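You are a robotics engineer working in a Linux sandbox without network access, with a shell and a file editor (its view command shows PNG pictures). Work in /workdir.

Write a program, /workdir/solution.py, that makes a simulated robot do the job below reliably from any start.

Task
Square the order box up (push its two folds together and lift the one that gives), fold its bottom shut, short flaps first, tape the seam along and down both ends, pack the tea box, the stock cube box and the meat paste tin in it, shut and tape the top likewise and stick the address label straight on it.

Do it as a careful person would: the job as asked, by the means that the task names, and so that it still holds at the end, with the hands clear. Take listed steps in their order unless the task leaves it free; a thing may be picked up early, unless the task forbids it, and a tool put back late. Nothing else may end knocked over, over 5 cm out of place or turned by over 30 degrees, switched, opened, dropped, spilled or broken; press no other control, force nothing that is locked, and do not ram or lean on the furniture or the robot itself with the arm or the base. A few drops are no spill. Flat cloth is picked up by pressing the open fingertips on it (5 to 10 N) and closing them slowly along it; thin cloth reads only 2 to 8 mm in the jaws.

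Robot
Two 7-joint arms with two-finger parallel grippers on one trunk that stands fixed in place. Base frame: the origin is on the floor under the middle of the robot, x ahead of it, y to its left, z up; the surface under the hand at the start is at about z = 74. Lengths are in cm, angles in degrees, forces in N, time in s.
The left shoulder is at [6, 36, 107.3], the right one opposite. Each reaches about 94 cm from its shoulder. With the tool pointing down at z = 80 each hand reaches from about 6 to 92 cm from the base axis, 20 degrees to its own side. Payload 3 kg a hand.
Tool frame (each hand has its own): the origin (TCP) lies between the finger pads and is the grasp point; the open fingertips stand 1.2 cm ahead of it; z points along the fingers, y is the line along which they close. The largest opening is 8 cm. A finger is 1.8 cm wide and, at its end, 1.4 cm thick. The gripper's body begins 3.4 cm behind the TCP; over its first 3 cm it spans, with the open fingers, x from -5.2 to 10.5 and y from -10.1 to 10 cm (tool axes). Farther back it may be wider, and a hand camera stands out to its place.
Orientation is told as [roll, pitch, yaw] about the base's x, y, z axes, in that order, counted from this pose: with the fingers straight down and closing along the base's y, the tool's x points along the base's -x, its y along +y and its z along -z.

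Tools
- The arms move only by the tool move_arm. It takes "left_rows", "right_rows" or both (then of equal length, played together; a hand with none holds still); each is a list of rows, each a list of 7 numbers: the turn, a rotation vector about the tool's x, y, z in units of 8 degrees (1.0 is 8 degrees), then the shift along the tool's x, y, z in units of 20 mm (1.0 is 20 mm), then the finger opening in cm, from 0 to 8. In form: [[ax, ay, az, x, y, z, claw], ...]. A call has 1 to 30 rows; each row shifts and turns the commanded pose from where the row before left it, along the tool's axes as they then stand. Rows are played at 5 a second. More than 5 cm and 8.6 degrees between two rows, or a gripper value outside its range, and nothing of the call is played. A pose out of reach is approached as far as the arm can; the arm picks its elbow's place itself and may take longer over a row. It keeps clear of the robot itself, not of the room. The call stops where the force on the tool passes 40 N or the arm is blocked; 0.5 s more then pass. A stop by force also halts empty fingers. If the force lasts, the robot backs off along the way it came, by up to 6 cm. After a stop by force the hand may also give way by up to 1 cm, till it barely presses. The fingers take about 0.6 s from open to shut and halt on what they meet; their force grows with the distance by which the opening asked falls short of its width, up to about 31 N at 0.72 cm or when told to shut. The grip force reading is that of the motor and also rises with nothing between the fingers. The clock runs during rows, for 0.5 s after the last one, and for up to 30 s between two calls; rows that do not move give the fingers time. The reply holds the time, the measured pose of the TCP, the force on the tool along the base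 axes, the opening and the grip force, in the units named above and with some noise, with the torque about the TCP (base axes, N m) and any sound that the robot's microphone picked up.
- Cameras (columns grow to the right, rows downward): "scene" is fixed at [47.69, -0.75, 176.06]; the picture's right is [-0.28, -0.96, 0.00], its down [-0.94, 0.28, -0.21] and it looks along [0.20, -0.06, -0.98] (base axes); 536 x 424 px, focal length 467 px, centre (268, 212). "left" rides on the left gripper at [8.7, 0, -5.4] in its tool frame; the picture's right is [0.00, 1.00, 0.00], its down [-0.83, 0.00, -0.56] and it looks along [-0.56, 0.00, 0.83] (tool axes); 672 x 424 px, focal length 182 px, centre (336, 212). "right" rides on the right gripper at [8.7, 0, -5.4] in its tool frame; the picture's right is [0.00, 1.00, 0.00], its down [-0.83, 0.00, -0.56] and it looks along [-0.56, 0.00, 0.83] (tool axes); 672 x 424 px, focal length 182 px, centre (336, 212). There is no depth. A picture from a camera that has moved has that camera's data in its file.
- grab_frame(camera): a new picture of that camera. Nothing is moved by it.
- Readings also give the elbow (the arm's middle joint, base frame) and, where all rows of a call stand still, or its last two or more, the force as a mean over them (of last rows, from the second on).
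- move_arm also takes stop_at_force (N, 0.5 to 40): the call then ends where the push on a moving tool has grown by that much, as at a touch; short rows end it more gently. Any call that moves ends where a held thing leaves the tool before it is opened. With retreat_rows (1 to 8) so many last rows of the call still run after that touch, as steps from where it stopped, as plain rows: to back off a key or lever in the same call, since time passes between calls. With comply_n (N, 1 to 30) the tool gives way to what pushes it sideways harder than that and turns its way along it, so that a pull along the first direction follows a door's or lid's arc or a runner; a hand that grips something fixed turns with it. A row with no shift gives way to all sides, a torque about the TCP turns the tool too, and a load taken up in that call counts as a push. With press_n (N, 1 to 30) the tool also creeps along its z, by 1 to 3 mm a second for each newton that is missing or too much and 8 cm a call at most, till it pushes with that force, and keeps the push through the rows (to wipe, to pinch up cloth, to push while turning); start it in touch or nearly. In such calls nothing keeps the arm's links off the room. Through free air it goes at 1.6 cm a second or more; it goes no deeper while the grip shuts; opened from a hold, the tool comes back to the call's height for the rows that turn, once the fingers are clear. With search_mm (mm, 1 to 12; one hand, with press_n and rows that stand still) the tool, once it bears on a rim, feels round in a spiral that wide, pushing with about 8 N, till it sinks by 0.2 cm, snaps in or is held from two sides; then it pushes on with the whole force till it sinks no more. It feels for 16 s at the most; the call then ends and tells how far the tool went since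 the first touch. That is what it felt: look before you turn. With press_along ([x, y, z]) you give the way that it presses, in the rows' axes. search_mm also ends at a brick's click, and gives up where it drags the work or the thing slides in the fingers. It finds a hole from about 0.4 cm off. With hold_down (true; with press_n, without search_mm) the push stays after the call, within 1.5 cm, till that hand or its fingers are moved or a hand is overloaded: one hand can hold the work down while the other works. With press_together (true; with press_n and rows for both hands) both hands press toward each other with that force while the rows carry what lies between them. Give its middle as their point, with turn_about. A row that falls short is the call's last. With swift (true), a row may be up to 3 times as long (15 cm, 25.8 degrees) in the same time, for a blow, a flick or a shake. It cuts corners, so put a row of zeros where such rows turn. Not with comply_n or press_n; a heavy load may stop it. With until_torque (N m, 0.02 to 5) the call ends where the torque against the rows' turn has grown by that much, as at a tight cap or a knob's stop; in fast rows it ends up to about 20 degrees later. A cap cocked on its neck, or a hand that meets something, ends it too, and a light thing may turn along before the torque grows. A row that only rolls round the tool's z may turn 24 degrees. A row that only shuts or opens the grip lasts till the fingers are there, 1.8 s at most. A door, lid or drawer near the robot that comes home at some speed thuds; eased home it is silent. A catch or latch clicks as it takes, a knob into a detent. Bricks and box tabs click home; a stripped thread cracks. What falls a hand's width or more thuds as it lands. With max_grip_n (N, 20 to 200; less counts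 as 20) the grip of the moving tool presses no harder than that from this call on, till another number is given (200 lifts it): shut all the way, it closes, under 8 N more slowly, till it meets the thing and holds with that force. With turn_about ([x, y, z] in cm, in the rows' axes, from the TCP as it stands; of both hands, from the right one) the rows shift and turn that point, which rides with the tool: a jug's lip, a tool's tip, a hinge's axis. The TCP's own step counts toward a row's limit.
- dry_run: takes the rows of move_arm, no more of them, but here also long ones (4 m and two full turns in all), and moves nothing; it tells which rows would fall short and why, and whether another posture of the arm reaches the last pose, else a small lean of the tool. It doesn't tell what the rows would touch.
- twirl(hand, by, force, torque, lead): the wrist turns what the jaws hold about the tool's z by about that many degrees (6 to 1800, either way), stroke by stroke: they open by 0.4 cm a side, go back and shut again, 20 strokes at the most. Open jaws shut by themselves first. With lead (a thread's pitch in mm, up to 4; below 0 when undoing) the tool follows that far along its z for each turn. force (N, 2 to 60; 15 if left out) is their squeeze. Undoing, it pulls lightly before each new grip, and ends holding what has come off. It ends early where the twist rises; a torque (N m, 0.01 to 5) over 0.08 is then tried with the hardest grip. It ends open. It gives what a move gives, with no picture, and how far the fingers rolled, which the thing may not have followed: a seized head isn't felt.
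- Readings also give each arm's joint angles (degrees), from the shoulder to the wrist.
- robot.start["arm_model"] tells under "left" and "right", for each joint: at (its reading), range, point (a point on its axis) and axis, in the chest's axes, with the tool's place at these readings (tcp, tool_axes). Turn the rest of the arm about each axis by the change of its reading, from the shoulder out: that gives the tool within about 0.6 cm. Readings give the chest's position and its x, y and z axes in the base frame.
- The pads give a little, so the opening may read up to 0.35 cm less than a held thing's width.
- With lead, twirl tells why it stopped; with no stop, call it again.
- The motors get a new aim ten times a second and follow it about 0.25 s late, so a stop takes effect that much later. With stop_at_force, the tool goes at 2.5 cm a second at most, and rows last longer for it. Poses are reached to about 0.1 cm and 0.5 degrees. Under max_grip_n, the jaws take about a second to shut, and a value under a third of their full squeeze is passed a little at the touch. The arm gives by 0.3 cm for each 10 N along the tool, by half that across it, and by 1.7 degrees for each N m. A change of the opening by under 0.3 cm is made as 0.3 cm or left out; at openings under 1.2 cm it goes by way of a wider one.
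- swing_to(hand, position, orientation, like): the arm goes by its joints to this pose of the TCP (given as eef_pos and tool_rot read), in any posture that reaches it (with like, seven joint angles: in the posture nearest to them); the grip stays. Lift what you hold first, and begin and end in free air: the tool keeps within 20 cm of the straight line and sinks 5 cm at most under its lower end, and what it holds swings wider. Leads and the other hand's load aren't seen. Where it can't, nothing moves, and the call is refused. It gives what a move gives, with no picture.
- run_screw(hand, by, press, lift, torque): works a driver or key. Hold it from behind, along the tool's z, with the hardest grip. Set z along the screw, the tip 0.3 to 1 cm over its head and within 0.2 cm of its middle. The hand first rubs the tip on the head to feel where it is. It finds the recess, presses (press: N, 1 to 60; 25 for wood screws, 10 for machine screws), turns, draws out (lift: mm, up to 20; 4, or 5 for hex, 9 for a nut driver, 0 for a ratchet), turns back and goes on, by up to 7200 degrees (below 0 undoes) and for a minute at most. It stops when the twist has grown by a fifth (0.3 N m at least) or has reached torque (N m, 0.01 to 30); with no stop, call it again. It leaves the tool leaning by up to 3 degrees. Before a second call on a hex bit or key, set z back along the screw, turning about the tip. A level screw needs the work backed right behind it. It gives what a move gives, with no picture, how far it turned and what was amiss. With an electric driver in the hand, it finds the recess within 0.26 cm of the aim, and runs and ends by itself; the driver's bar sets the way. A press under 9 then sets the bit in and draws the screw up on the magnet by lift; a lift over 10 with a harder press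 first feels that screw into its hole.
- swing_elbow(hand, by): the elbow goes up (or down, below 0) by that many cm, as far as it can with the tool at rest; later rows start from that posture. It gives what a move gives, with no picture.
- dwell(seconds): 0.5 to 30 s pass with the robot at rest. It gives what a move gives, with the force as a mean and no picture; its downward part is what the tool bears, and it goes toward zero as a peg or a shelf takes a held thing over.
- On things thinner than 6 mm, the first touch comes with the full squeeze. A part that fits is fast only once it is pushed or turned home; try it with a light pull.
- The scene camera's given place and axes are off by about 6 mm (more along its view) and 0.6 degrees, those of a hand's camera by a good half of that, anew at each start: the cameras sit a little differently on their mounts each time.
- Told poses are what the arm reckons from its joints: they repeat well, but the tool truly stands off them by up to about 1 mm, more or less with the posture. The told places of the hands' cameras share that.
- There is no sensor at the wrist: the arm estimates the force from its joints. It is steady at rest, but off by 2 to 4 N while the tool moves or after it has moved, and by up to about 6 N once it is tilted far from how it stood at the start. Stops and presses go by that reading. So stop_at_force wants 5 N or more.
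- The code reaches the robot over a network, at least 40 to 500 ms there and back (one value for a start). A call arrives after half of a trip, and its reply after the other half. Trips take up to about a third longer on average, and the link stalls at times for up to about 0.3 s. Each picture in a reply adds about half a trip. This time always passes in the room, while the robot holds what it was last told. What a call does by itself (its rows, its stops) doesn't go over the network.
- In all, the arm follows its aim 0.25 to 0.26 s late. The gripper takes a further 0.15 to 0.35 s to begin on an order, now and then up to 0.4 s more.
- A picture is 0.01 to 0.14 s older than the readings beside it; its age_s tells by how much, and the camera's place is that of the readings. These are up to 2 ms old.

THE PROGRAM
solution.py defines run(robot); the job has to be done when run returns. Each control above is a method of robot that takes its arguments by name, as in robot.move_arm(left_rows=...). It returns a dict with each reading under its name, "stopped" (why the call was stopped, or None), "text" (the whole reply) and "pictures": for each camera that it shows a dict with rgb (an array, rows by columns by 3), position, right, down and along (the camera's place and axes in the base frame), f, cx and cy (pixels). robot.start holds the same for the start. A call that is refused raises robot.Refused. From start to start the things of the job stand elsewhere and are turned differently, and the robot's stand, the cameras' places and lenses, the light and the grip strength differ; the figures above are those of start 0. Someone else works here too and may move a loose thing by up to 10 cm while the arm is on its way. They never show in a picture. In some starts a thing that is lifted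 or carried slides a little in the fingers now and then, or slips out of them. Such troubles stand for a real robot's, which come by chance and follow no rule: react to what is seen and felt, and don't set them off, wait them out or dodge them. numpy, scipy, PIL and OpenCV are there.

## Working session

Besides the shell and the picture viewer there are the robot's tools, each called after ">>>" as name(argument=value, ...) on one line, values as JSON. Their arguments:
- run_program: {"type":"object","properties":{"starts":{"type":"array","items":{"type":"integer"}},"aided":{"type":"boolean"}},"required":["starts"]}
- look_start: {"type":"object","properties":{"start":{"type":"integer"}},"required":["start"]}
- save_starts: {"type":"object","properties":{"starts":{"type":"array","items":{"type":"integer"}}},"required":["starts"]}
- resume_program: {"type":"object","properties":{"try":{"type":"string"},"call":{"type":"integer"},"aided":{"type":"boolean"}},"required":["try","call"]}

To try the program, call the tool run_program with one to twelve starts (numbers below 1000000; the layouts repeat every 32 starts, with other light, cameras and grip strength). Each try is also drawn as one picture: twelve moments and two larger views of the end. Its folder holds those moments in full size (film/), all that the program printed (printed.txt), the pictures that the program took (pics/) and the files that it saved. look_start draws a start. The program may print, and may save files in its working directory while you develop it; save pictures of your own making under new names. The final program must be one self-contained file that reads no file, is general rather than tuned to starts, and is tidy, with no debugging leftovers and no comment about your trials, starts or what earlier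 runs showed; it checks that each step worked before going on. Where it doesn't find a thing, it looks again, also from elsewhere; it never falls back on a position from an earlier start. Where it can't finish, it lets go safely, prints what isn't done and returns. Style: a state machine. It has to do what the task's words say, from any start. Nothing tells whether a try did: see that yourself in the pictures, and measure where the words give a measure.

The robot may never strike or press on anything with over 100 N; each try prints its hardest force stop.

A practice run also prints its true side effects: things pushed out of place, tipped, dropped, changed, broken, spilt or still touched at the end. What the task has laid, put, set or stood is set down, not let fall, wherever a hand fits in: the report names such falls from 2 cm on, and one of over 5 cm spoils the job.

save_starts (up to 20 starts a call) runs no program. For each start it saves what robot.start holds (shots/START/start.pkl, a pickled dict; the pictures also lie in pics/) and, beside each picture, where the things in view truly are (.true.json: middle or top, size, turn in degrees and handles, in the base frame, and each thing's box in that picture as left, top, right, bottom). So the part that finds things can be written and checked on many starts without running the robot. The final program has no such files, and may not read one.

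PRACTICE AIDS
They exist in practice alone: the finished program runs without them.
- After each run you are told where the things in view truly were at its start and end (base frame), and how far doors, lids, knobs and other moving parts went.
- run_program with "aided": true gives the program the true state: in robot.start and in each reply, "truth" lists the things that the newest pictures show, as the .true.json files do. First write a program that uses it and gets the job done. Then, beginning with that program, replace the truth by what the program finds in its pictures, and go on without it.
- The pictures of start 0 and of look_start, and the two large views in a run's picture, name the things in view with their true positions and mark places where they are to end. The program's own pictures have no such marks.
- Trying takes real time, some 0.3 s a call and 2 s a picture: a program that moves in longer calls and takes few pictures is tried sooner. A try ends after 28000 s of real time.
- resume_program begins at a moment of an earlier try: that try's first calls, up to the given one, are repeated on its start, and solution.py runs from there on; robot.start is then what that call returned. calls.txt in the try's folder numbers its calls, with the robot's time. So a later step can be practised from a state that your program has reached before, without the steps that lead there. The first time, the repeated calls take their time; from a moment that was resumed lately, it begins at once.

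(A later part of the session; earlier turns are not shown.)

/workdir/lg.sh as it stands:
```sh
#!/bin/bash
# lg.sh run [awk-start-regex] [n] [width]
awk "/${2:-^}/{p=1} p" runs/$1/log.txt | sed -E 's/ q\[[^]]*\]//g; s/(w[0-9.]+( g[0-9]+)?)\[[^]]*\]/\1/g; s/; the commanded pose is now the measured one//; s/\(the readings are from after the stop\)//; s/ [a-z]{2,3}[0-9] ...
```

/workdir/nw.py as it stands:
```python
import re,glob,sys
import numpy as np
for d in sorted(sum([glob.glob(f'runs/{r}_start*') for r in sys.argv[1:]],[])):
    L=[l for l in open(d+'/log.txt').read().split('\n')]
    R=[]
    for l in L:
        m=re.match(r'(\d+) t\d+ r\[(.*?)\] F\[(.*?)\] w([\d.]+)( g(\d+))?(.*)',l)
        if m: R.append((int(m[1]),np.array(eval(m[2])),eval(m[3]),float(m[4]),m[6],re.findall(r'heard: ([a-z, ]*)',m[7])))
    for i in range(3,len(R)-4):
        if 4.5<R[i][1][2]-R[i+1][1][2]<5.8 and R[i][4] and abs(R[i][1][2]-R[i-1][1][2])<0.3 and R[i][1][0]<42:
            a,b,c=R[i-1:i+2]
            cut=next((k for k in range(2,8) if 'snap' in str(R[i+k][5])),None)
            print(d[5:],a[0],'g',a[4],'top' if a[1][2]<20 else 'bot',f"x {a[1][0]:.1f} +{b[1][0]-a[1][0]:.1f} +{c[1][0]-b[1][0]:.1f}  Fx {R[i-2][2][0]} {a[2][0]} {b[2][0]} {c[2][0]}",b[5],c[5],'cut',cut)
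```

>>> run_program(starts=[98,101,104,105,106,107,114,116,118,120,122,123], aided=true)

```text
start 98: the program ran to its end; ended at 801 s after 453 calls; force stops 0; side effects: none; picture: runs/097_start98/film.png
truly, at the start (base frame, cm): order box middle [66.0, 3.9, 74.2], turned -78.0 degrees; tea box middle [62.3, 26.2, 76.0], turned -25.0 degrees; order box inside top [61.6, 3.0, 82.8], turned -78.0 degrees; stock cube box middle [71.2, -34.9, 75.4], turned -179.0 degrees; meat paste tin middle [55.9, -30.9, 75.9], turned -151.0 degrees; address label middle [80.3, 27.4, 81.5], turned -104.0 degrees; order box back bottom flap middle [60.2, -14.7, 75.2], turned to 0.0 degrees (shut 90.0, open 0.0); order box left wall middle [65.3, 7.3, 74.9], turned to 2.0 degrees (shut 90.0, open 0.0); order box left bottom flap middle [56.5, 5.5, 74.9], turned to 0.0 degrees (shut 90.0, open 0.0); order box back wall middle [69.4, -12.8, 75.2], turned to 178.0 degrees (shut 90.0, open 0.0); label feeder middle [82.8, 26.7, 77.7], turned -104.0 degrees; order box left top flap middle [74.1, 9.1, 74.9], turned to 0.0 degrees (shut 90.0, open 0.0); order box front bottom flap middle [56.8, 2.0, 74.2], turned to 0.0 degrees (shut 90.0, open 0.0); order box front top flap middle [75.2, 5.7, 74.2], turned to 0.0 degrees (shut 90.0, open 0.0); order box back top flap middle [78.6, -10.9, 75.2], turned to 0.0 degrees (shut 90.0, open 0.0); red tape gun middle [70.3, -52.6, 76.9], turned 16.0 degrees
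truly, at the end (base frame, cm): order box middle [60.9, -16.3, 79.2], turned 169.0 degrees; address label middle [63.8, -3.3, 84.5], turned -102.0 degrees; order box front top flap middle [61.8, -12.1, 84.3], turned to 90.1 degrees (shut 90.0, open 0.0); order box right top flap middle [54.6, -6.0, 83.8], turned to 91.4 degrees (shut 90.0, open 0.0); order box back top flap middle [62.8, -3.4, 84.3], turned to 90.3 degrees (shut 90.0, open 0.0); order box right wall middle [50.4, -5.3, 79.2], turned to 87.8 degrees (shut 90.0, open 0.0); order box back wall middle [63.7, 0.8, 79.2], turned to 92.2 degrees (shut 90.0, open 0.0); order box left top flap middle [70.0, -9.4, 83.8], turned to 91.2 degrees (shut 90.0, open 0.0)
truly, parts that move: order box back bottom flap turns from 90 (shut) to 0 (open) degrees: 0 at the start, 0 to 90.4 on the way, 90 at the end; order box left wall turns from 90 (shut) to 0 (open) degrees: 2 at the start, 2 to 132.1 on the way, 87.8 at the end; order box left bottom flap turns from 90 (shut) to 0 (open) degrees: 0 at the start, 0 to 158.4 on the way, 89.7 at the end; order box back wall turns from 90 (shut) to 0 (open) degrees: 178 at the start, 47.9 to 178 on the way, 92.2 at the end; order box left top flap turns from 90 (shut) to 0 (open) degrees: 0 at the start, 0 to 158.6 on the way, 91.2 at the end; order box front bottom flap turns from 90 (shut) to 0 (open) degrees: 0 at the start, -0.1 to 90.4 on the way, 90 at the end; order box front top flap turns from 90 (shut) to 0 (open) degrees: 0 at the start, -0.5 to 90.3 on the way, 90.1 at the end; order box back top flap turns from 90 (shut) to 0 (open) degrees: 0 at the start, -0.1 to 90.3 on the way, 90.3 at the end
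The order is packed, taped and labelled.

start 101: the program ran to its end; ended at 846 s after 476 calls; force stops 0; side effects: none; picture: runs/097_start101/film.png
truly, at the start (base frame, cm): tea box middle [76.8, 41.4, 76.0], turned 133.0 degrees; order box inside top [65.8, 2.9, 82.8], turned -81.0 degrees; stock cube box middle [82.5, -30.4, 75.4], turned 27.0 degrees; meat paste tin middle [66.6, -32.1, 75.9], turned -68.0 degrees; address label middle [71.6, 24.7, 81.5], turned -78.0 degrees; order box back bottom flap middle [63.6, -14.7, 75.2], turned to 0.0 degrees (shut 90.0, open 0.0); order box back wall middle [72.9, -13.2, 75.2], turned to 178.0 degrees (shut 90.0, open 0.0); order box left bottom flap middle [60.8, 5.6, 74.9], turned to 0.0 degrees (shut 90.0, open 0.0); label feeder middle [74.1, 25.2, 77.7], turned -78.0 degrees; order box back top flap middle [82.2, -11.7, 75.2], turned to 0.0 degrees (shut 90.0, open 0.0); order box front bottom flap middle [60.9, 2.1, 74.2], turned to 0.0 degrees (shut 90.0, open 0.0); red tape gun middle [81.8, -46.2, 76.9], turned -2.0 degrees; order box left wall middle [69.6, 7.0, 74.9], turned to 2.0 degrees (shut 90.0, open 0.0)
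truly, at the end (base frame, cm): order box middle [59.6, -16.4, 79.2], turned 168.0 degrees; address label middle [62.5, -3.6, 84.5], turned -102.0 degrees; order box front top flap middle [60.5, -12.1, 84.3], turned to 90.1 degrees (shut 90.0, open 0.0); order box right top flap middle [53.5, -6.1, 83.9], turned to 90.0 degrees (shut 90.0, open 0.0); order box back top flap middle [61.9, -3.5, 84.3], turned to 90.2 degrees (shut 90.0, open 0.0); order box back wall middle [62.8, 0.7, 79.2], turned to 91.3 degrees (shut 90.0, open 0.0); order box right wall middle [49.3, -5.3, 79.2], turned to 88.7 degrees (shut 90.0, open 0.0); order box left top flap middle [68.9, -9.5, 83.2], turned to 98.9 degrees (shut 90.0, open 0.0); label feeder middle [74.1, 25.2, 77.7], turned -78.0 degrees
truly, parts that move: order box back bottom flap turns from 90 (shut) to 0 (open) degrees: 0 at the start, 0 to 90.4 on the way, 90 at the end; order box back wall turns from 90 (shut) to 0 (open) degrees: 178 at the start, 47.7 to 178 on the way, 91.3 at the end; order box left bottom flap turns from 90 (shut) to 0 (open) degrees: 0 at the start, 0 to 156.2 on the way, 89.7 at the end; order box back top flap turns from 90 (shut) to 0 (open) degrees: 0 at the start, -0.2 to 90.3 on the way, 90.2 at the end; order box front bottom flap turns from 90 (shut) to 0 (open) degrees: 0 at the start, 0 to 90.3 on the way, 90 at the end; order box left wall turns from 90 (shut) to 0 (open) degrees: 2 at the start, 2 to 132.3 on the way, 88.7 at the end; order box left top flap turns from 90 (shut) to 0 (open) degrees: 0 at the start, 0 to 172 on the way, 98.9 at the end; order box front top flap turns from 90 (shut) to 0 (open) degrees: 0 at the start, -1.1 to 90.3 on the way, 90.1 at the end
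The order is packed, taped and labelled.

start 104: the program ran to its end; ended at 1024 s after 511 calls; force stops 0; side effects: none; picture: runs/097_start104/film.png
truly, at the start (base frame, cm): order box middle [73.5, -10.5, 74.2], turned -90.0 degrees; tea box middle [64.7, 9.7, 76.0], turned -168.0 degrees; order box inside top [69.0, -10.5, 82.8], turned -90.0 degrees; stock cube box middle [82.0, -43.8, 75.4], turned 167.0 degrees; meat paste tin middle [65.0, -44.1, 75.9], turned 93.0 degrees; address label middle [79.5, 18.0, 81.5], turned -90.0 degrees; order box back bottom flap middle [64.1, -27.5, 75.2], turned to 0.0 degrees (shut 90.0, open 0.0); order box left bottom flap middle [64.5, -7.0, 74.9], turned to 0.0 degrees (shut 90.0, open 0.0); order box back wall middle [73.5, -27.5, 75.2], turned to 178.0 degrees (shut 90.0, open 0.0); label feeder middle [82.1, 18.0, 77.7], turned -90.0 degrees; order box front bottom flap middle [64.1, -10.5, 74.2], turned to 0.0 degrees (shut 90.0, open 0.0); order box left wall middle [73.5, -7.0, 74.9], turned to 2.0 degrees (shut 90.0, open 0.0); order box back top flap middle [82.9, -27.5, 75.2], turned to 0.0 degrees (shut 90.0, open 0.0)
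truly, at the end (base frame, cm): order box middle [60.9, -17.4, 79.2], turned 167.0 degrees; address label middle [65.0, -4.9, 84.5], turned -104.0 degrees; order box right top flap middle [55.0, -6.9, 83.9], turned to 90.2 degrees (shut 90.0, open 0.0); order box front top flap middle [61.9, -13.2, 84.3], turned to 90.2 degrees (shut 90.0, open 0.0); order box back top flap middle [63.3, -4.6, 84.3], turned to 90.3 degrees (shut 90.0, open 0.0); order box right wall middle [50.8, -6.1, 79.2], turned to 87.8 degrees (shut 90.0, open 0.0); order box back wall middle [64.4, -0.4, 79.2], turned to 92.2 degrees (shut 90.0, open 0.0); order box left top flap middle [70.3, -10.9, 83.6], turned to 94.0 degrees (shut 90.0, open 0.0)
truly, parts that move: order box back bottom flap turns from 90 (shut) to 0 (open) degrees: 0 at the start, -0.6 to 90.4 on the way, 90 at the end; order box left bottom flap turns from 90 (shut) to 0 (open) degrees: 0 at the start, 0 to 156.2 on the way, 89.7 at the end; order box back wall turns from 90 (shut) to 0 (open) degrees: 178 at the start, 47.6 to 178 on the way, 92.2 at the end; order box front bottom flap turns from 90 (shut) to 0 (open) degrees: 0 at the start, -0.5 to 90.4 on the way, 90 at the end; order box left wall turns from 90 (shut) to 0 (open) degrees: 2 at the start, 2 to 132.4 on the way, 87.8 at the end; order box back top flap turns from 90 (shut) to 0 (open) degrees: 0 at the start, 0 to 90.3 on the way, 90.3 at the end; order box right bottom flap turns from 90 (shut) to 0 (open) degrees: -0 at the start, -0 to 165.6 on the way, 90 at the end; order box front top flap turns from 90 (shut) to 0 (open) degrees: 0 at the start, -1.1 to 90.4 on the way, 90.2 at the end
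The order is packed, taped and labelled.

start 105: the program ran to its end; ended at 868 s after 480 calls; force stops 0; side effects: none; picture: runs/097_start105/film.png
truly, at the start (base frame, cm): order box middle [68.8, 6.1, 74.2], turned -87.0 degrees; tea box middle [64.5, 25.8, 76.0], turned 159.0 degrees; order box inside top [64.4, 5.9, 82.8], turned -87.0 degrees; stock cube box middle [80.6, -26.5, 75.4], turned 6.0 degrees; meat paste tin middle [61.0, -27.3, 75.9], turned -90.0 degrees; address label middle [81.2, 32.4, 81.5], turned -59.0 degrees; order box back bottom flap middle [60.2, -11.3, 75.2], turned to 0.0 degrees (shut 90.0, open 0.0); order box back wall middle [69.6, -10.8, 75.2], turned to 178.0 degrees (shut 90.0, open 0.0); order box front bottom flap middle [59.4, 5.7, 74.2], turned to 0.0 degrees (shut 90.0, open 0.0); order box back top flap middle [78.9, -10.4, 75.2], turned to 0.0 degrees (shut 90.0, open 0.0); order box left bottom flap middle [59.7, 9.2, 74.9], turned to 0.0 degrees (shut 90.0, open 0.0); order box left wall middle [68.7, 9.6, 74.9], turned to 2.0 degrees (shut 90.0, open 0.0); red tape gun middle [70.9, -40.2, 76.9], turned -4.0 degrees; order box front top flap middle [78.2, 6.5, 74.2], turned to 0.0 degrees (shut 90.0, open 0.0); label feeder middle [83.4, 33.7, 77.7], turned -59.0 degrees; order box left top flap middle [77.6, 10.0, 74.9], turned to 0.0 degrees (shut 90.0, open 0.0)
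truly, at the end (base frame, cm): order box middle [60.2, -17.7, 79.2], turned 167.0 degrees; address label middle [64.0, -4.8, 84.5], turned -102.0 degrees; order box front top flap middle [61.1, -13.5, 84.3], turned to 90.1 degrees (shut 90.0, open 0.0); order box right top flap middle [54.3, -7.4, 83.9], turned to 90.0 degrees (shut 90.0, open 0.0); order box back top flap middle [62.7, -4.9, 84.3], turned to 90.2 degrees (shut 90.0, open 0.0); order box right wall middle [50.1, -6.5, 79.2], turned to 88.7 degrees (shut 90.0, open 0.0); order box back wall middle [63.7, -0.7, 79.2], turned to 91.3 degrees (shut 90.0, open 0.0); order box left top flap middle [69.6, -11.0, 83.2], turned to 99.0 degrees (shut 90.0, open 0.0); red tape gun middle [71.0, -40.3, 76.9], turned -4.0 degrees
truly, parts that move: order box back bottom flap turns from 90 (shut) to 0 (open) degrees: 0 at the start, 0 to 90.4 on the way, 90 at the end; order box back wall turns from 90 (shut) to 0 (open) degrees: 178 at the start, 47.3 to 178 on the way, 91.3 at the end; order box front bottom flap turns from 90 (shut) to 0 (open) degrees: 0 at the start, 0 to 90.3 on the way, 90 at the end; order box back top flap turns from 90 (shut) to 0 (open) degrees: 0 at the start, -0.2 to 90.3 on the way, 90.2 at the end; order box left bottom flap turns from 90 (shut) to 0 (open) degrees: 0 at the start, 0 to 160.3 on the way, 89.7 at the end; order box left wall turns from 90 (shut) to 0 (open) degrees: 2 at the start, 2 to 132.7 on the way, 88.7 at the end; order box front top flap turns from 90 (shut) to 0 (open) degrees: 0 at the start, -1.2 to 90.3 on the way, 90.1 at the end; order box left top flap turns from 90 (shut) to 0 (open) degrees: 0 at the start, 0 to 172 on the way, 99 at the end
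tape: the tape gun slipped from the jaws
The order is packed, taped and labelled.

start 106: the program ran to its end; ended at 930 s after 479 calls; force stops 0; side effects: none; picture: runs/097_start106/film.png
truly, at the start (base frame, cm): order box middle [63.5, -0.5, 74.2], turned -90.0 degrees; tea box middle [60.4, 22.0, 76.0], turned -101.0 degrees; order box inside top [59.0, -0.5, 82.8], turned -90.0 degrees; stock cube box middle [66.0, -36.5, 75.4], turned -4.0 degrees; meat paste tin middle [55.1, -35.9, 75.9], turned -54.0 degrees; address label middle [69.5, 28.0, 81.5], turned -90.0 degrees; order box back bottom flap middle [54.1, -17.5, 75.2], turned to 0.0 degrees (shut 90.0, open 0.0); order box right bottom flap middle [54.5, -21.0, 74.5], turned to -0.0 degrees (shut 90.0, open 0.0); order box back wall middle [63.5, -17.5, 75.2], turned to 178.0 degrees (shut 90.0, open 0.0); order box right wall middle [63.5, -21.0, 74.5], turned to 2.0 degrees (shut 90.0, open 0.0); label feeder middle [72.1, 28.0, 77.7], turned -90.0 degrees; order box front bottom flap middle [54.1, -0.5, 74.2], turned to 0.0 degrees (shut 90.0, open 0.0); order box left bottom flap middle [54.5, 3.0, 74.9], turned to 0.0 degrees (shut 90.0, open 0.0); order box left wall middle [63.5, 3.0, 74.9], turned to 2.0 degrees (shut 90.0, open 0.0); order box right top flap middle [72.5, -21.0, 74.5], turned to -0.0 degrees (shut 90.0, open 0.0); order box back top flap middle [72.9, -17.5, 75.2], turned to 0.0 degrees (shut 90.0, open 0.0)
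truly, at the end (base frame, cm): order box middle [58.3, -15.5, 79.2], turned 172.0 degrees; address label middle [60.9, -2.7, 84.6], turned -99.0 degrees; order box back top flap middle [59.5, -2.5, 84.3], turned to 90.2 degrees (shut 90.0, open 0.0); order box front top flap middle [58.9, -11.3, 84.3], turned to 90.1 degrees (shut 90.0, open 0.0); order box right top flap middle [51.4, -5.7, 83.9], turned to 90.0 degrees (shut 90.0, open 0.0); order box back wall middle [60.1, 1.8, 79.2], turned to 92.2 degrees (shut 90.0, open 0.0); order box right wall middle [47.1, -5.2, 79.2], turned to 87.8 degrees (shut 90.0, open 0.0); order box left top flap middle [67.0, -8.1, 83.7], turned to 92.4 degrees (shut 90.0, open 0.0); label feeder middle [72.1, 28.0, 77.7], turned -90.0 degrees
truly, parts that move: order box back bottom flap turns from 90 (shut) to 0 (open) degrees: 0 at the start, 0 to 90.4 on the way, 90 at the end; order box right bottom flap turns from 90 (shut) to 0 (open) degrees: -0 at the start, -0 to 162.3 on the way, 89.7 at the end; order box back wall turns from 90 (shut) to 0 (open) degrees: 178 at the start, 47.7 to 178 on the way, 92.2 at the end; order box right wall turns from 90 (shut) to 0 (open) degrees: 2 at the start, 2 to 132.3 on the way, 87.8 at the end; order box front bottom flap turns from 90 (shut) to 0 (open) degrees: 0 at the start, 0 to 90.3 on the way, 90 at the end; order box left bottom flap turns from 90 (shut) to 0 (open) degrees: 0 at the start, 0 to 158.8 on the way, 89.7 at the end; order box left wall turns from 90 (shut) to 0 (open) degrees: 2 at the start, 2 to 132.3 on the way, 87.8 at the end; order box right top flap turns from 90 (shut) to 0 (open) degrees: -0 at the start, -0 to 155 on the way, 90 at the end
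The order is packed, taped and labelled.

start 107: the program ran to its end; ended at 857 s after 437 calls; force stops 0; side effects: none; picture: runs/097_start107/film.png
truly, at the start (base frame, cm): order box middle [63.6, -3.6, 74.2], turned -91.0 degrees; tea box middle [62.0, 28.1, 76.0], turned 120.0 degrees; order box inside top [59.2, -3.5, 82.8], turned -91.0 degrees; stock cube box middle [70.6, -36.4, 75.4], turned 149.0 degrees; meat paste tin middle [56.2, -38.4, 75.9], turned -24.0 degrees; address label middle [75.2, 21.9, 81.5], turned -112.0 degrees; order box back wall middle [63.4, -20.6, 75.2], turned to 178.0 degrees (shut 90.0, open 0.0); order box back bottom flap middle [54.0, -20.4, 75.2], turned to 0.0 degrees (shut 90.0, open 0.0); order box back top flap middle [72.7, -20.7, 75.2], turned to 0.0 degrees (shut 90.0, open 0.0); order box left bottom flap middle [54.7, 0.1, 74.9], turned to 0.0 degrees (shut 90.0, open 0.0); label feeder middle [77.6, 20.9, 77.7], turned -112.0 degrees; order box left wall middle [63.7, -0.1, 74.9], turned to 2.0 degrees (shut 90.0, open 0.0); order box front bottom flap middle [54.2, -3.4, 74.2], turned to 0.0 degrees (shut 90.0, open 0.0); red tape gun middle [70.4, -57.2, 76.9], turned 18.0 degrees; order box front top flap middle [73.0, -3.7, 74.2], turned to 0.0 degrees (shut 90.0, open 0.0)
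truly, at the end (base frame, cm): order box middle [59.7, -15.8, 79.2], turned 170.0 degrees; address label middle [62.6, -2.8, 84.5], turned -101.0 degrees; order box front top flap middle [60.5, -11.6, 84.3], turned to 90.1 degrees (shut 90.0, open 0.0); order box right top flap middle [53.3, -5.6, 83.8], turned to 91.3 degrees (shut 90.0, open 0.0); order box back top flap middle [61.5, -2.9, 84.3], turned to 90.3 degrees (shut 90.0, open 0.0); order box back wall middle [62.2, 1.4, 79.2], turned to 92.2 degrees (shut 90.0, open 0.0); order box right wall middle [49.0, -5.0, 79.2], turned to 87.8 degrees (shut 90.0, open 0.0)
truly, parts that move: order box back wall turns from 90 (shut) to 0 (open) degrees: 178 at the start, 47.7 to 178 on the way, 92.2 at the end; order box back bottom flap turns from 90 (shut) to 0 (open) degrees: 0 at the start, 0 to 90.4 on the way, 90 at the end; order box back top flap turns from 90 (shut) to 0 (open) degrees: 0 at the start, -0.1 to 90.3 on the way, 90.3 at the end; order box left bottom flap turns from 90 (shut) to 0 (open) degrees: 0 at the start, 0 to 164.8 on the way, 89.7 at the end; order box left wall turns from 90 (shut) to 0 (open) degrees: 2 at the start, 2 to 132.3 on the way, 87.8 at the end; order box front bottom flap turns from 90 (shut) to 0 (open) degrees: 0 at the start, 0 to 90.4 on the way, 90 at the end; order box front top flap turns from 90 (shut) to 0 (open) degrees: 0 at the start, -1 to 90.4 on the way, 90.1 at the end; order box left top flap turns from 90 (shut) to 0 (open) degrees: 0 at the start, 0 to 161.7 on the way, 93.7 at the end
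The order is packed, taped and labelled.

start 114: the program ran to its end; ended at 939 s after 516 calls; force stops 0; side effects: none; picture: runs/097_start114/film.png
truly, at the start (base frame, cm): order box middle [67.3, -2.3, 74.2], turned -85.0 degrees; tea box middle [66.0, 17.2, 76.0], turned 7.0 degrees; order box inside top [62.8, -2.7, 82.8], turned -85.0 degrees; stock cube box middle [79.9, -35.3, 75.4], turned -53.0 degrees; meat paste tin middle [66.6, -34.3, 75.9], turned 91.0 degrees; address label middle [88.0, 28.7, 81.5], turned -122.0 degrees; order box back bottom flap middle [59.5, -20.1, 75.2], turned to 0.0 degrees (shut 90.0, open 0.0); order box back wall middle [68.8, -19.2, 75.2], turned to 178.0 degrees (shut 90.0, open 0.0); red tape gun middle [76.0, -54.5, 76.9], turned 21.0 degrees; order box back top flap middle [78.1, -18.4, 75.2], turned to 0.0 degrees (shut 90.0, open 0.0); order box left bottom flap middle [58.0, 0.4, 74.9], turned to 0.0 degrees (shut 90.0, open 0.0); order box left wall middle [67.0, 1.2, 74.9], turned to 2.0 degrees (shut 90.0, open 0.0); order box front bottom flap middle [57.9, -3.1, 74.2], turned to 0.0 degrees (shut 90.0, open 0.0); order box left top flap middle [75.9, 2.0, 74.9], turned to 0.0 degrees (shut 90.0, open 0.0)
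truly, at the end (base frame, cm): order box middle [61.9, -15.4, 79.2], turned 170.0 degrees; address label middle [64.5, -2.3, 84.5], turned -100.0 degrees; order box right top flap middle [55.6, -5.3, 83.9], turned to 90.0 degrees (shut 90.0, open 0.0); order box front top flap middle [62.7, -11.1, 84.3], turned to 90.1 degrees (shut 90.0, open 0.0); order box back top flap middle [63.9, -2.4, 84.3], turned to 90.2 degrees (shut 90.0, open 0.0); order box right wall middle [51.3, -4.6, 79.2], turned to 88.9 degrees (shut 90.0, open 0.0); order box back wall middle [64.7, 1.8, 79.2], turned to 91.1 degrees (shut 90.0, open 0.0); order box left top flap middle [71.1, -8.2, 83.3], turned to 98.6 degrees (shut 90.0, open 0.0)
truly, parts that move: order box back bottom flap turns from 90 (shut) to 0 (open) degrees: 0 at the start, 0 to 90.4 on the way, 90 at the end; order box back wall turns from 90 (shut) to 0 (open) degrees: 178 at the start, 47.7 to 178 on the way, 91.1 at the end; order box back top flap turns from 90 (shut) to 0 (open) degrees: 0 at the start, -0.5 to 90.3 on the way, 90.2 at the end; order box left bottom flap turns from 90 (shut) to 0 (open) degrees: 0 at the start, 0 to 163.1 on the way, 89.7 at the end; order box left wall turns from 90 (shut) to 0 (open) degrees: 2 at the start, 2 to 132.3 on the way, 88.9 at the end; order box front bottom flap turns from 90 (shut) to 0 (open) degrees: 0 at the start, -0.1 to 90.4 on the way, 90 at the end; order box left top flap turns from 90 (shut) to 0 (open) degrees: 0 at the start, 0 to 172 on the way, 98.6 at the end; order box front top flap turns from 90 (shut) to 0 (open) degrees: 0 at the start, -1.1 to 90.3 on the way, 90.1 at the end
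tape: it found no way there; nothing moved
tape: the tape gun has slid down in the jaws
tape: the box had to be slid back to its place
The order is packed, taped and labelled.

start 116: the program ran to its end; ended at 304 s after 192 calls; force stops 0; side effects: none; picture: runs/097_start116/film.png
truly, at the start (base frame, cm): order box middle [66.1, -11.3, 74.2], turned -80.0 degrees; tea box middle [58.2, 12.9, 76.0], turned 69.0 degrees; order box inside top [61.7, -12.1, 82.8], turned -80.0 degrees; stock cube box middle [57.3, -46.6, 75.4], turned -10.0 degrees; meat paste tin middle [49.5, -31.1, 75.9], turned 5.0 degrees; address label middle [77.5, 19.0, 81.5], turned -105.0 degrees; order box back bottom flap middle [59.7, -29.6, 75.2], turned to 0.0 degrees (shut 90.0, open 0.0); order box back wall middle [69.0, -28.1, 75.2], turned to 178.0 degrees (shut 90.0, open 0.0); label feeder middle [80.1, 18.3, 77.7], turned -105.0 degrees; order box front bottom flap middle [56.8, -12.9, 74.2], turned to 0.0 degrees (shut 90.0, open 0.0); order box left wall middle [65.5, -7.9, 74.9], turned to 2.0 degrees (shut 90.0, open 0.0); order box left bottom flap middle [56.6, -9.4, 74.9], turned to 0.0 degrees (shut 90.0, open 0.0); order box left top flap middle [74.4, -6.3, 74.9], turned to 0.0 degrees (shut 90.0, open 0.0); order box back top flap middle [78.2, -26.5, 75.2], turned to 0.0 degrees (shut 90.0, open 0.0); order box front top flap middle [75.3, -9.7, 74.2], turned to 0.0 degrees (shut 90.0, open 0.0); red tape gun middle [75.5, -59.1, 76.9], turned 4.0 degrees
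truly, at the end (base frame, cm): order box middle [59.4, -19.1, 87.6], turned -14.0 degrees; tea box middle [58.2, 12.9, 76.0], turned 69.0 degrees; order box inside top [61.5, -10.7, 92.1], turned -14.0 degrees; stock cube box middle [57.3, -46.6, 75.4], turned -10.0 degrees; meat paste tin middle [49.5, -31.1, 75.9], turned 5.0 degrees; address label middle [77.5, 19.0, 81.5], turned -105.0 degrees; order box front bottom flap middle [60.3, -15.8, 95.3], turned to 53.2 degrees (shut 90.0, open 0.0); order box back bottom flap middle [63.2, -5.8, 95.3], turned to 53.3 degrees (shut 90.0, open 0.0); order box left bottom flap middle [54.1, -8.9, 92.1], turned to 93.3 degrees (shut 90.0, open 0.0); order box left wall middle [49.9, -7.8, 87.6], turned to 88.6 degrees (shut 90.0, open 0.0); order box back wall middle [64.1, -2.4, 87.6], turned to 91.4 degrees (shut 90.0, open 0.0); order box right bottom flap middle [69.4, -12.6, 91.8], turned to 96.5 degrees (shut 90.0, open 0.0); order box front top flap middle [59.4, -19.1, 78.3], turned to -0.1 degrees (shut 90.0, open 0.0); order box left top flap middle [49.9, -7.8, 78.7], turned to 0.1 degrees (shut 90.0, open 0.0); order box back top flap middle [64.1, -2.3, 78.3], turned to -1.1 degrees (shut 90.0, open 0.0)
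truly, parts that move: order box back bottom flap turns from 90 (shut) to 0 (open) degrees: 0 at the start, 0 to 90.5 on the way, 53.3 at the end; order box back wall turns from 90 (shut) to 0 (open) degrees: 178 at the start, 47.9 to 178 on the way, 91.4 at the end; order box front bottom flap turns from 90 (shut) to 0 (open) degrees: 0 at the start, -0.2 to 90.5 on the way, 53.2 at the end; order box left wall turns from 90 (shut) to 0 (open) degrees: 2 at the start, 2 to 132.1 on the way, 88.6 at the end; order box left bottom flap turns from 90 (shut) to 0 (open) degrees: 0 at the start, 0 to 160 on the way, 93.3 at the end; order box left top flap turns from 90 (shut) to 0 (open) degrees: 0 at the start, 0 to 0.1 on the way, 0.1 at the end; order box back top flap turns from 90 (shut) to 0 (open) degrees: 0 at the start, -2.7 to 1 on the way, -1.1 at the end; order box front top flap turns from 90 (shut) to 0 (open) degrees: 0 at the start, -0.1 to 1 on the way, -0.1 at the end
tape: stopped in row 6 (right hand): the held thing left the tool; the commanded pose is now the measured one
tape: the box had to be slid back to its place
tape: there is no room to slide the tape gun
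tape: there is no room to slide the tape gun
tape: there is no room to slide the tape gun
tape: there is no room to slide the tape gun
tape: there is no room to slide the tape gun
Not done: tape the bottom, pack the goods, fold the top shut, tape the top, stick the label on, put the tape gun back

start 118: the program ran to its end; ended at 896 s after 495 calls; force stops 0; side effects: none; picture: runs/097_start118/film.png
truly, at the start (base frame, cm): order box middle [64.9, -0.5, 74.2], turned -84.0 degrees; tea box middle [77.6, 18.7, 76.0], turned -174.0 degrees; order box inside top [60.5, -1.0, 82.8], turned -84.0 degrees; stock cube box middle [62.9, -37.6, 75.4], turned 0.0 degrees; meat paste tin middle [79.0, -36.0, 75.9], turned 77.0 degrees; address label middle [66.9, 31.7, 81.5], turned -61.0 degrees; order box left bottom flap middle [55.6, 2.0, 74.9], turned to 0.0 degrees (shut 90.0, open 0.0); order box left wall middle [64.5, 3.0, 74.9], turned to 2.0 degrees (shut 90.0, open 0.0); order box front bottom flap middle [55.6, -1.5, 74.2], turned to 0.0 degrees (shut 90.0, open 0.0); label feeder middle [69.2, 32.9, 77.7], turned -61.0 degrees; order box back bottom flap middle [57.4, -18.4, 75.2], turned to 0.0 degrees (shut 90.0, open 0.0); order box right bottom flap middle [58.2, -21.8, 74.5], turned to -0.0 degrees (shut 90.0, open 0.0); order box left top flap middle [73.4, 4.0, 74.9], turned to 0.0 degrees (shut 90.0, open 0.0); order box back wall middle [66.8, -17.3, 75.2], turned to 178.0 degrees (shut 90.0, open 0.0); order box right wall middle [67.2, -20.9, 74.5], turned to 2.0 degrees (shut 90.0, open 0.0); order box front top flap middle [74.2, 0.6, 74.2], turned to 0.0 degrees (shut 90.0, open 0.0)
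truly, at the end (base frame, cm): order box middle [59.3, -15.7, 79.2], turned 171.0 degrees; address label middle [61.6, -2.5, 84.5], turned -99.0 degrees; order box back top flap middle [60.6, -2.7, 84.3], turned to 90.3 degrees (shut 90.0, open 0.0); order box right top flap middle [52.5, -5.8, 83.8], turned to 91.0 degrees (shut 90.0, open 0.0); order box front top flap middle [59.9, -11.4, 84.3], turned to 90.1 degrees (shut 90.0, open 0.0); order box back wall middle [61.3, 1.5, 79.2], turned to 92.2 degrees (shut 90.0, open 0.0); order box right wall middle [48.2, -5.3, 79.2], turned to 87.8 degrees (shut 90.0, open 0.0); label feeder middle [69.2, 32.9, 77.7], turned -61.0 degrees
truly, parts that move: order box left bottom flap turns from 90 (shut) to 0 (open) degrees: 0 at the start, 0 to 158.2 on the way, 89.7 at the end; order box left wall turns from 90 (shut) to 0 (open) degrees: 2 at the start, 2 to 133.3 on the way, 87.8 at the end; order box front bottom flap turns from 90 (shut) to 0 (open) degrees: 0 at the start, -0.4 to 90.3 on the way, 90 at the end; order box back bottom flap turns from 90 (shut) to 0 (open) degrees: 0 at the start, 0 to 90.3 on the way, 90 at the end; order box right bottom flap turns from 90 (shut) to 0 (open) degrees: -0 at the start, -0 to 161 on the way, 89.7 at the end; order box left top flap turns from 90 (shut) to 0 (open) degrees: 0 at the start, 0 to 158.4 on the way, 90.9 at the end; order box back wall turns from 90 (shut) to 0 (open) degrees: 178 at the start, 46.7 to 178 on the way, 92.2 at the end; order box right wall turns from 90 (shut) to 0 (open) degrees: 2 at the start, 2 to 133.3 on the way, 87.8 at the end
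pack: the jaws missed the meat paste tin
The order is packed, taped and labelled.

start 120: the program ran to its end; ended at 817 s after 469 calls; force stops 0; side effects: none; picture: runs/097_start120/film.png
truly, at the start (base frame, cm): order box middle [60.3, 5.5, 74.2], turned -78.0 degrees; tea box middle [53.5, 31.1, 76.0], turned 177.0 degrees; order box inside top [56.0, 4.6, 82.8], turned -78.0 degrees; stock cube box middle [59.9, -29.7, 75.4], turned -154.0 degrees; meat paste tin middle [50.8, -31.9, 75.9], turned -87.0 degrees; address label middle [67.9, 33.7, 81.5], turned -73.0 degrees; order box back wall middle [63.7, -11.1, 75.2], turned to 178.0 degrees (shut 90.0, open 0.0); order box back bottom flap middle [54.5, -13.0, 75.2], turned to 0.0 degrees (shut 90.0, open 0.0); label feeder middle [70.4, 34.5, 77.7], turned -73.0 degrees; order box back top flap middle [72.9, -9.2, 75.2], turned to 0.0 degrees (shut 90.0, open 0.0); order box left wall middle [59.6, 9.0, 74.9], turned to 2.0 degrees (shut 90.0, open 0.0); order box left top flap middle [68.5, 10.8, 74.9], turned to 0.0 degrees (shut 90.0, open 0.0); order box left bottom flap middle [50.8, 7.2, 74.9], turned to 0.0 degrees (shut 90.0, open 0.0); order box front top flap middle [69.5, 7.4, 74.2], turned to 0.0 degrees (shut 90.0, open 0.0); order box front bottom flap middle [51.1, 3.7, 74.2], turned to 0.0 degrees (shut 90.0, open 0.0); red tape gun middle [70.0, -49.1, 76.9], turned 26.0 degrees
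truly, at the end (base frame, cm): order box middle [61.3, -17.2, 79.2], turned 166.0 degrees; address label middle [65.7, -5.0, 84.5], turned -105.0 degrees; order box right top flap middle [55.6, -6.7, 83.9], turned to 90.0 degrees (shut 90.0, open 0.0); order box front top flap middle [62.3, -13.0, 84.3], turned to 90.2 degrees (shut 90.0, open 0.0); order box back top flap middle [64.2, -4.4, 84.3], turned to 90.3 degrees (shut 90.0, open 0.0); order box right wall middle [51.4, -5.7, 79.2], turned to 88.8 degrees (shut 90.0, open 0.0); order box back wall middle [65.2, -0.3, 79.2], turned to 91.2 degrees (shut 90.0, open 0.0)
truly, parts that move: order box back wall turns from 90 (shut) to 0 (open) degrees: 178 at the start, 46.8 to 178 on the way, 91.2 at the end; order box back bottom flap turns from 90 (shut) to 0 (open) degrees: 0 at the start, 0 to 90.3 on the way, 90 at the end; order box back top flap turns from 90 (shut) to 0 (open) degrees: 0 at the start, -0.3 to 90.3 on the way, 90.3 at the end; order box left wall turns from 90 (shut) to 0 (open) degrees: 2 at the start, 2 to 133.2 on the way, 88.8 at the end; order box left top flap turns from 90 (shut) to 0 (open) degrees: 0 at the start, 0 to 171.3 on the way, 98 at the end; order box left bottom flap turns from 90 (shut) to 0 (open) degrees: 0 at the start, 0 to 162.2 on the way, 89.7 at the end; order box front top flap turns from 90 (shut) to 0 (open) degrees: 0 at the start, -1 to 90.4 on the way, 90.2 at the end; order box front bottom flap turns from 90 (shut) to 0 (open) degrees: 0 at the start, -0.3 to 90.3 on the way, 90 at the end
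The order is packed, taped and labelled.

start 122: the program ran to its end; ended at 939 s after 530 calls; force stops 0; side effects: none; picture: runs/097_start122/film.png
truly, at the start (base frame, cm): tea box middle [56.4, 26.5, 76.0], turned -145.0 degrees; order box inside top [59.0, 4.5, 82.8], turned -90.0 degrees; stock cube box middle [66.0, -31.5, 75.4], turned -4.0 degrees; meat paste tin middle [56.0, -29.0, 75.9], turned -40.0 degrees; address label middle [69.5, 33.0, 81.5], turned -90.0 degrees; order box back wall middle [63.5, -12.5, 75.2], turned to 178.0 degrees (shut 90.0, open 0.0); order box back bottom flap middle [54.1, -12.5, 75.2], turned to 0.0 degrees (shut 90.0, open 0.0); order box right wall middle [63.5, -16.0, 74.5], turned to 2.0 degrees (shut 90.0, open 0.0); order box right bottom flap middle [54.5, -16.0, 74.5], turned to -0.0 degrees (shut 90.0, open 0.0); order box left bottom flap middle [54.5, 8.0, 74.9], turned to 0.0 degrees (shut 90.0, open 0.0); order box right top flap middle [72.5, -16.0, 74.5], turned to -0.0 degrees (shut 90.0, open 0.0); order box back top flap middle [72.9, -12.5, 75.2], turned to 0.0 degrees (shut 90.0, open 0.0); order box front bottom flap middle [54.1, 4.5, 74.2], turned to 0.0 degrees (shut 90.0, open 0.0); order box left wall middle [63.5, 8.0, 74.9], turned to 2.0 degrees (shut 90.0, open 0.0); label feeder middle [72.1, 33.0, 77.7], turned -90.0 degrees; order box left top flap middle [72.5, 8.0, 74.9], turned to 0.0 degrees (shut 90.0, open 0.0)
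truly, at the end (base frame, cm): order box middle [61.5, -16.6, 79.2], turned 166.0 degrees; address label middle [65.1, -4.4, 84.5], turned -105.0 degrees; order box right top flap middle [55.8, -6.2, 83.9], turned to 90.0 degrees (shut 90.0, open 0.0); order box front top flap middle [62.5, -12.5, 84.3], turned to 90.1 degrees (shut 90.0, open 0.0); order box back top flap middle [64.3, -3.9, 84.3], turned to 90.2 degrees (shut 90.0, open 0.0); order box right wall middle [51.6, -5.2, 79.2], turned to 88.7 degrees (shut 90.0, open 0.0); order box back wall middle [65.4, 0.3, 79.2], turned to 91.3 degrees (shut 90.0, open 0.0); order box left top flap middle [71.1, -10.2, 83.3], turned to 98.2 degrees (shut 90.0, open 0.0); red tape gun middle [66.9, -45.5, 76.9], turned 9.0 degrees
truly, parts that move: order box back wall turns from 90 (shut) to 0 (open) degrees: 178 at the start, 48.2 to 178 on the way, 91.3 at the end; order box back bottom flap turns from 90 (shut) to 0 (open) degrees: 0 at the start, 0 to 90.5 on the way, 90 at the end; order box right wall turns from 90 (shut) to 0 (open) degrees: 2 at the start, 2 to 131.8 on the way, 88.7 at the end; order box right bottom flap turns from 90 (shut) to 0 (open) degrees: -0 at the start, -0 to 162.9 on the way, 89.7 at the end; order box left bottom flap turns from 90 (shut) to 0 (open) degrees: 0 at the start, 0 to 158.5 on the way, 89.7 at the end; order box right top flap turns from 90 (shut) to 0 (open) degrees: -0 at the start, -0 to 137.3 on the way, 90 at the end; order box back top flap turns from 90 (shut) to 0 (open) degrees: 0 at the start, -0.2 to 90.3 on the way, 90.2 at the end; order box front bottom flap turns from 90 (shut) to 0 (open) degrees: 0 at the start, -0.2 to 90.4 on the way, 90 at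 the end
pack: stopped in row 14 (left hand): the held thing left the tool; the commanded pose is now the measured one
tape: the tape gun slipped from the jaws
The order is packed, taped and labelled.

start 123: the program ran to its end; ended at 798 s after 439 calls; force stops 0; side effects: none; picture: runs/097_start123/film.png
truly, at the start (base frame, cm): order box middle [63.4, -2.1, 74.2], turned -72.0 degrees; tea box middle [70.0, 24.3, 76.0], turned -80.0 degrees; order box inside top [59.2, -3.5, 82.8], turned -72.0 degrees; stock cube box middle [81.2, -36.1, 75.4], turned -80.0 degrees; meat paste tin middle [64.6, -36.1, 75.9], turned -168.0 degrees; address label middle [83.2, 17.9, 81.5], turned -56.0 degrees; order box back bottom flap middle [59.7, -21.2, 75.2], turned to 0.0 degrees (shut 90.0, open 0.0); order box left wall middle [62.3, 1.2, 74.9], turned to 2.0 degrees (shut 90.0, open 0.0); order box left bottom flap middle [53.8, -1.5, 74.9], turned to 0.0 degrees (shut 90.0, open 0.0); order box left top flap middle [70.9, 4.0, 74.9], turned to 0.0 degrees (shut 90.0, open 0.0); order box back wall middle [68.6, -18.3, 75.2], turned to 178.0 degrees (shut 90.0, open 0.0); order box front bottom flap middle [54.5, -5.0, 74.2], turned to 0.0 degrees (shut 90.0, open 0.0); order box front top flap middle [72.3, 0.8, 74.2], turned to 0.0 degrees (shut 90.0, open 0.0); label feeder middle [85.4, 19.4, 77.7], turned -56.0 degrees; order box back top flap middle [77.5, -15.4, 75.2], turned to 0.0 degrees (shut 90.0, open 0.0)
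truly, at the end (base frame, cm): order box middle [58.0, -15.8, 79.2], turned 170.0 degrees; address label middle [60.6, -3.0, 84.5], turned -101.0 degrees; order box back top flap middle [59.5, -2.8, 84.3], turned to 90.2 degrees (shut 90.0, open 0.0); order box right top flap middle [51.4, -5.7, 83.9], turned to 90.0 degrees (shut 90.0, open 0.0); order box front top flap middle [58.7, -11.5, 84.3], turned to 90.1 degrees (shut 90.0, open 0.0); order box back wall middle [60.2, 1.4, 79.2], turned to 92.3 degrees (shut 90.0, open 0.0); order box right wall middle [47.1, -5.1, 79.2], turned to 87.7 degrees (shut 90.0, open 0.0); order box left top flap middle [66.8, -8.6, 83.6], turned to 93.9 degrees (shut 90.0, open 0.0); order box back bottom flap middle [59.5, -2.8, 74.2], turned to 90.0 degrees (shut 90.0, open 0.0)
truly, parts that move: order box back bottom flap turns from 90 (shut) to 0 (open) degrees: 0 at the start, 0 to 90.4 on the way, 90 at the end; order box left wall turns from 90 (shut) to 0 (open) degrees: 2 at the start, 2 to 132.1 on the way, 87.7 at the end; order box left bottom flap turns from 90 (shut) to 0 (open) degrees: 0 at the start, 0 to 159.1 on the way, 89.7 at the end; order box left top flap turns from 90 (shut) to 0 (open) degrees: 0 at the start, 0 to 162.9 on the way, 93.9 at the end; order box back wall turns from 90 (shut) to 0 (open) degrees: 178 at the start, 47.9 to 178 on the way, 92.3 at the end; order box front bottom flap turns from 90 (shut) to 0 (open) degrees: 0 at the start, -0.3 to 90.4 on the way, 90 at the end; order box front top flap turns from 90 (shut) to 0 (open) degrees: 0 at the start, -1.1 to 90.3 on the way, 90.1 at the end; order box back top flap turns from 90 (shut) to 0 (open) degrees: 0 at the start,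 0 to 90.3 on the way, 90.2 at the end
The order is packed, taped and labelled.
```

```bash
cd /workdir; ./lg.sh 097_start116 "== tape" 75 170 | grep -v "things\|^[0-9]* t[0-9]* l.* r" | sed -n '12,60p'; python nw.py 097 | cut -c1-110
```

```text
115 t206 r[59.5,-38.8,29.0] F[4,0,-6] w2.21 g26  
116 t209 r[77.9,-29.8,34.0] F[2,0,-6] w2.21 g25  
117 t211 r[81.0,-16.7,34.1] F[3,0,-3] w0.00 g19 stopped in row 6 (right hand): the held thing left the tool heard: thud
118 t212 r[80.9,-16.7,34.1] F[3,0,-3] w4.96  
119 t213 r[80.9,-16.7,34.1] F[3,0,-3] w4.96  
SETBACK stopped in row 6 (right hand): the held thing left the tool
120 t214 l[49.0,11.4,39.0] F[1,0,1] w7.99  
121 t216 r[80.9,-16.7,34.1] F[3,0,-3] w6.46  
== tape call 122 t217
   THING p42 tape gun None [0.0,0.0][0.0,0.0]  ([91.1, -19.3, 76.9], 97.0, 0)
   THING p44 tape gun None [0.0,0.0][0.0,0.0]  ([91.1, -19.3, 76.9], 97.0, 0)
   THING p46 tape gun None [0.0,0.0][0.0,0.0]  ([91.1, -19.3, 76.9], 97.0, 0)
   THING p48 tape gun [93.4,-22.2,97.9] [0.28,0.99][0.04,0.61] err[0.1,-0.2,0.9] ([91.1, -19.3, 76.9], 97.0, 0)
   BOX p50 long flaps ajar -> long flaps ajar[55.4,-8.8,-27.1] [0.74,0.78][0.42,0.62][0.63,0.66] err[0.1,0.0,-0.4] ([51.1, -16.4, 87.6], -27.0, 90)
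138 t242 l[47.9,-4.9,30.2] F[0,2,-1] w7.99  
139 t244 l[47.8,-5.0,20.5] F[-1,2,11] w7.89  
140 t245 l[47.8,-5.0,20.3] F[-2,1,12] w7.85  
141 t246 l[47.8,-5.0,20.2] F[-2,1,16] w7.85  
142 t247 l[47.8,-5.0,20.2] F[-2,2,17] w7.85  
143 t248 l[47.8,-5.0,20.2] F[-3,3,21] w7.85  
144 t251 l[53.5,-8.8,20.2] F[-8,4,19] w7.89  
SETBACK the box had to be slid back to its place
145 t252 l[53.5,-8.8,20.2] F[-8,4,19] w7.89  
146 t254 r[49.0,-32.5,39.0] F[0,1,-2] w7.96 L[-8,4,19]  
== tape call 147 t257
   THING p52 tape gun [93.3,-22.1,97.4] [0.0,0.85][0.0,0.73] err[0.2,-0.1,0.4] ([91.1, -19.3, 76.9], 97.0, 0)
   BOX p54 long flaps ajar -> long flaps ajar[62.1,-10.8,-14.6] [0.8,0.74][0.55,0.53][0.71,0.59] err[0.3,0.1,-0.3] ([59.4, -19.1, 87.6], -14.0, 90)
SETBACK there is no room to slide the tape gun
154 t265 l[49.0,11.4,39.0] F[1,-1,0] w7.99  
155 t266 r[49.0,-32.6,39.0] F[2,1,-1] w7.96  
== tape call 156 t267
   THING p56 tape gun [93.4,-22.2,97.4] [0.0,0.86][0.0,0.77] err[0.1,-0.3,0.4] ([91.1, -19.3, 76.9], 97.0, 0)
   BOX p58 long flaps ajar -> long flaps ajar[62.1,-10.8,-14.6] [0.84,0.71][0.55,0.48][0.72,0.54] err[0.3,0.1,-0.4] ([59.4, -19.1, 87.6], -14.0, 90)
SETBACK there is no room to slide the tape gun
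163 t274 l[49.0,11.3,39.0] F[1,0,0] w7.99  
164 t275 r[49.0,-32.8,39.0] F[1,2,-1] w7.96  
== tape call 165 t276
   THING p60 tape gun [93.4,-22.2,97.3] [0.0,0.86][0.0,0.77] err[0.1,-0.2,0.3] ([91.1, -19.3, 76.9], 97.0, 0)
   BOX p62 long flaps ajar -> long flaps ajar[62.1,-10.8,-14.6] [0.82,0.69][0.56,0.46][0.72,0.56] err[0.3,0.1,-0.4] ([59.4, -19.1, 87.6], -14.0, 90)
SETBACK there is no room to slide the tape gun
172 t283 l[49.1,11.3,39.0] F[1,1,0] w7.99  
173 t284 r[49.1,-32.8,39.1] F[0,2,-2] w7.96  
097_start101 150 g 33 bot x 31.8 +1.0 +0.3  Fx -2 -2 -8 -5 ['rip'] ['rip'] cut 4
097_start101 382 g 34 top x 31.2 +0.7 +0.1  Fx -3 -1 -6 -10 ['rip'] ['rip, snap, rip'] cut 3
097_start104 162 g 20 bot x 33.8 +1.0 +0.2  Fx 0 2 -2 -3 ['rip'] ['rip'] cut 3
097_start104 413 g 21 top x 31.8 +0.8 +0.2  Fx 1 2 -3 -4 ['rip'] ['rip, snap, rip'] cut 3
097_start105 162 g 34 bot x 31.9 +1.0 +0.0  Fx -2 -1 -2 -4 [] [] cut 2
097_start105 166 g 34 bot x 31.1 +1.1 +0.3  Fx -1 0 -2 -3 [] [] cut None
097_start105 170 g 33 bot x 30.0 +2.0 +0.3  Fx 0 -1 -2 -2 [] [] cut 7
097_start105 382 g 34 top x 31.6 +0.9 +0.1  Fx -2 -2 -4 -8 [] ['rip, rip, snap, rip'] cut 3
097_start106 153 g 40 bot x 32.4 +0.9 +0.1  Fx 2 1 -4 -5 ['rip'] ['rip'] cut 3
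097_start106 380 g 40 top x 31.9 +0.9 +0.1  Fx 0 -1 -4 -8 ['rip'] ['rip, snap, rip'] cut 3
097_start107 142 g 30 bot x 31.6 +1.0 +0.2  Fx 2 3 -3 -4 ['rip'] ['rip'] cut 3
097_start107 342 g 30 top x 31.7 +1.1 +0.0  Fx 2 1 -3 -5 ['rip'] ['rip, snap, rip'] cut 3
097_start114 142 g 45 bot x 32.0 +1.3 +0.1  Fx -1 -1 -5 -6 ['rip'] ['rip'] cut 4
097_start114 416 g 46 top x 32.2 +0.9 +0.0  Fx 0 0 -5 -6 ['rip'] ['rip, snap, rip'] cut 3
097_start118 142 g 34 bot x 32.3 +0.7 +0.2  Fx 2 2 -4 -4 ['rip'] ['rip'] cut 4
097_start118 395 g 34 top x 32.3 +0.4 +0.1  Fx -1 1 -4 -6 ['rip'] ['rip, snap, rip'] cut 4
097_start120 143 g 40 bot x 31.5 +0.9 +0.1  Fx -2 0 -4 -8 ['rip'] ['rip'] cut 7
097_start120 370 g 40 top x 31.8 +0.7 +0.0  Fx 0 -1 -6 -9 ['rip'] ['rip, snap, rip'] cut 3
097_start122 149 g 26 bot x 31.5 +1.0 +0.2  Fx 0 0 -4 -6 ['rip'] ['rip'] cut 7
097_start122 435 g 26 top x 31.6 +1.2 +0.0  Fx 0 0 -4 -8 [] ['rip, rip, snap, rip'] cut 4
097_start123 144 g 44 bot x 32.2 +1.0 +0.2  Fx 2 1 -2 -5 [] ['rip, rip'] cut 4
097_start123 345 g 44 top x 31.6 +1.0 +0.0  Fx 2 1 -4 -7 ['rip'] ['rip, snap, rip'] cut 3
097_start98 145 g 37 bot x 31.5 +0.9 +0.1  Fx -3 -2 -4 -5 [] ['rip'] cut 3
097_start98 356 g 37 top x 32.3 +0.7 +-0.1  Fx -2 -2 -7 -10 ['rip'] ['rip, snap, rip'] cut 3
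```

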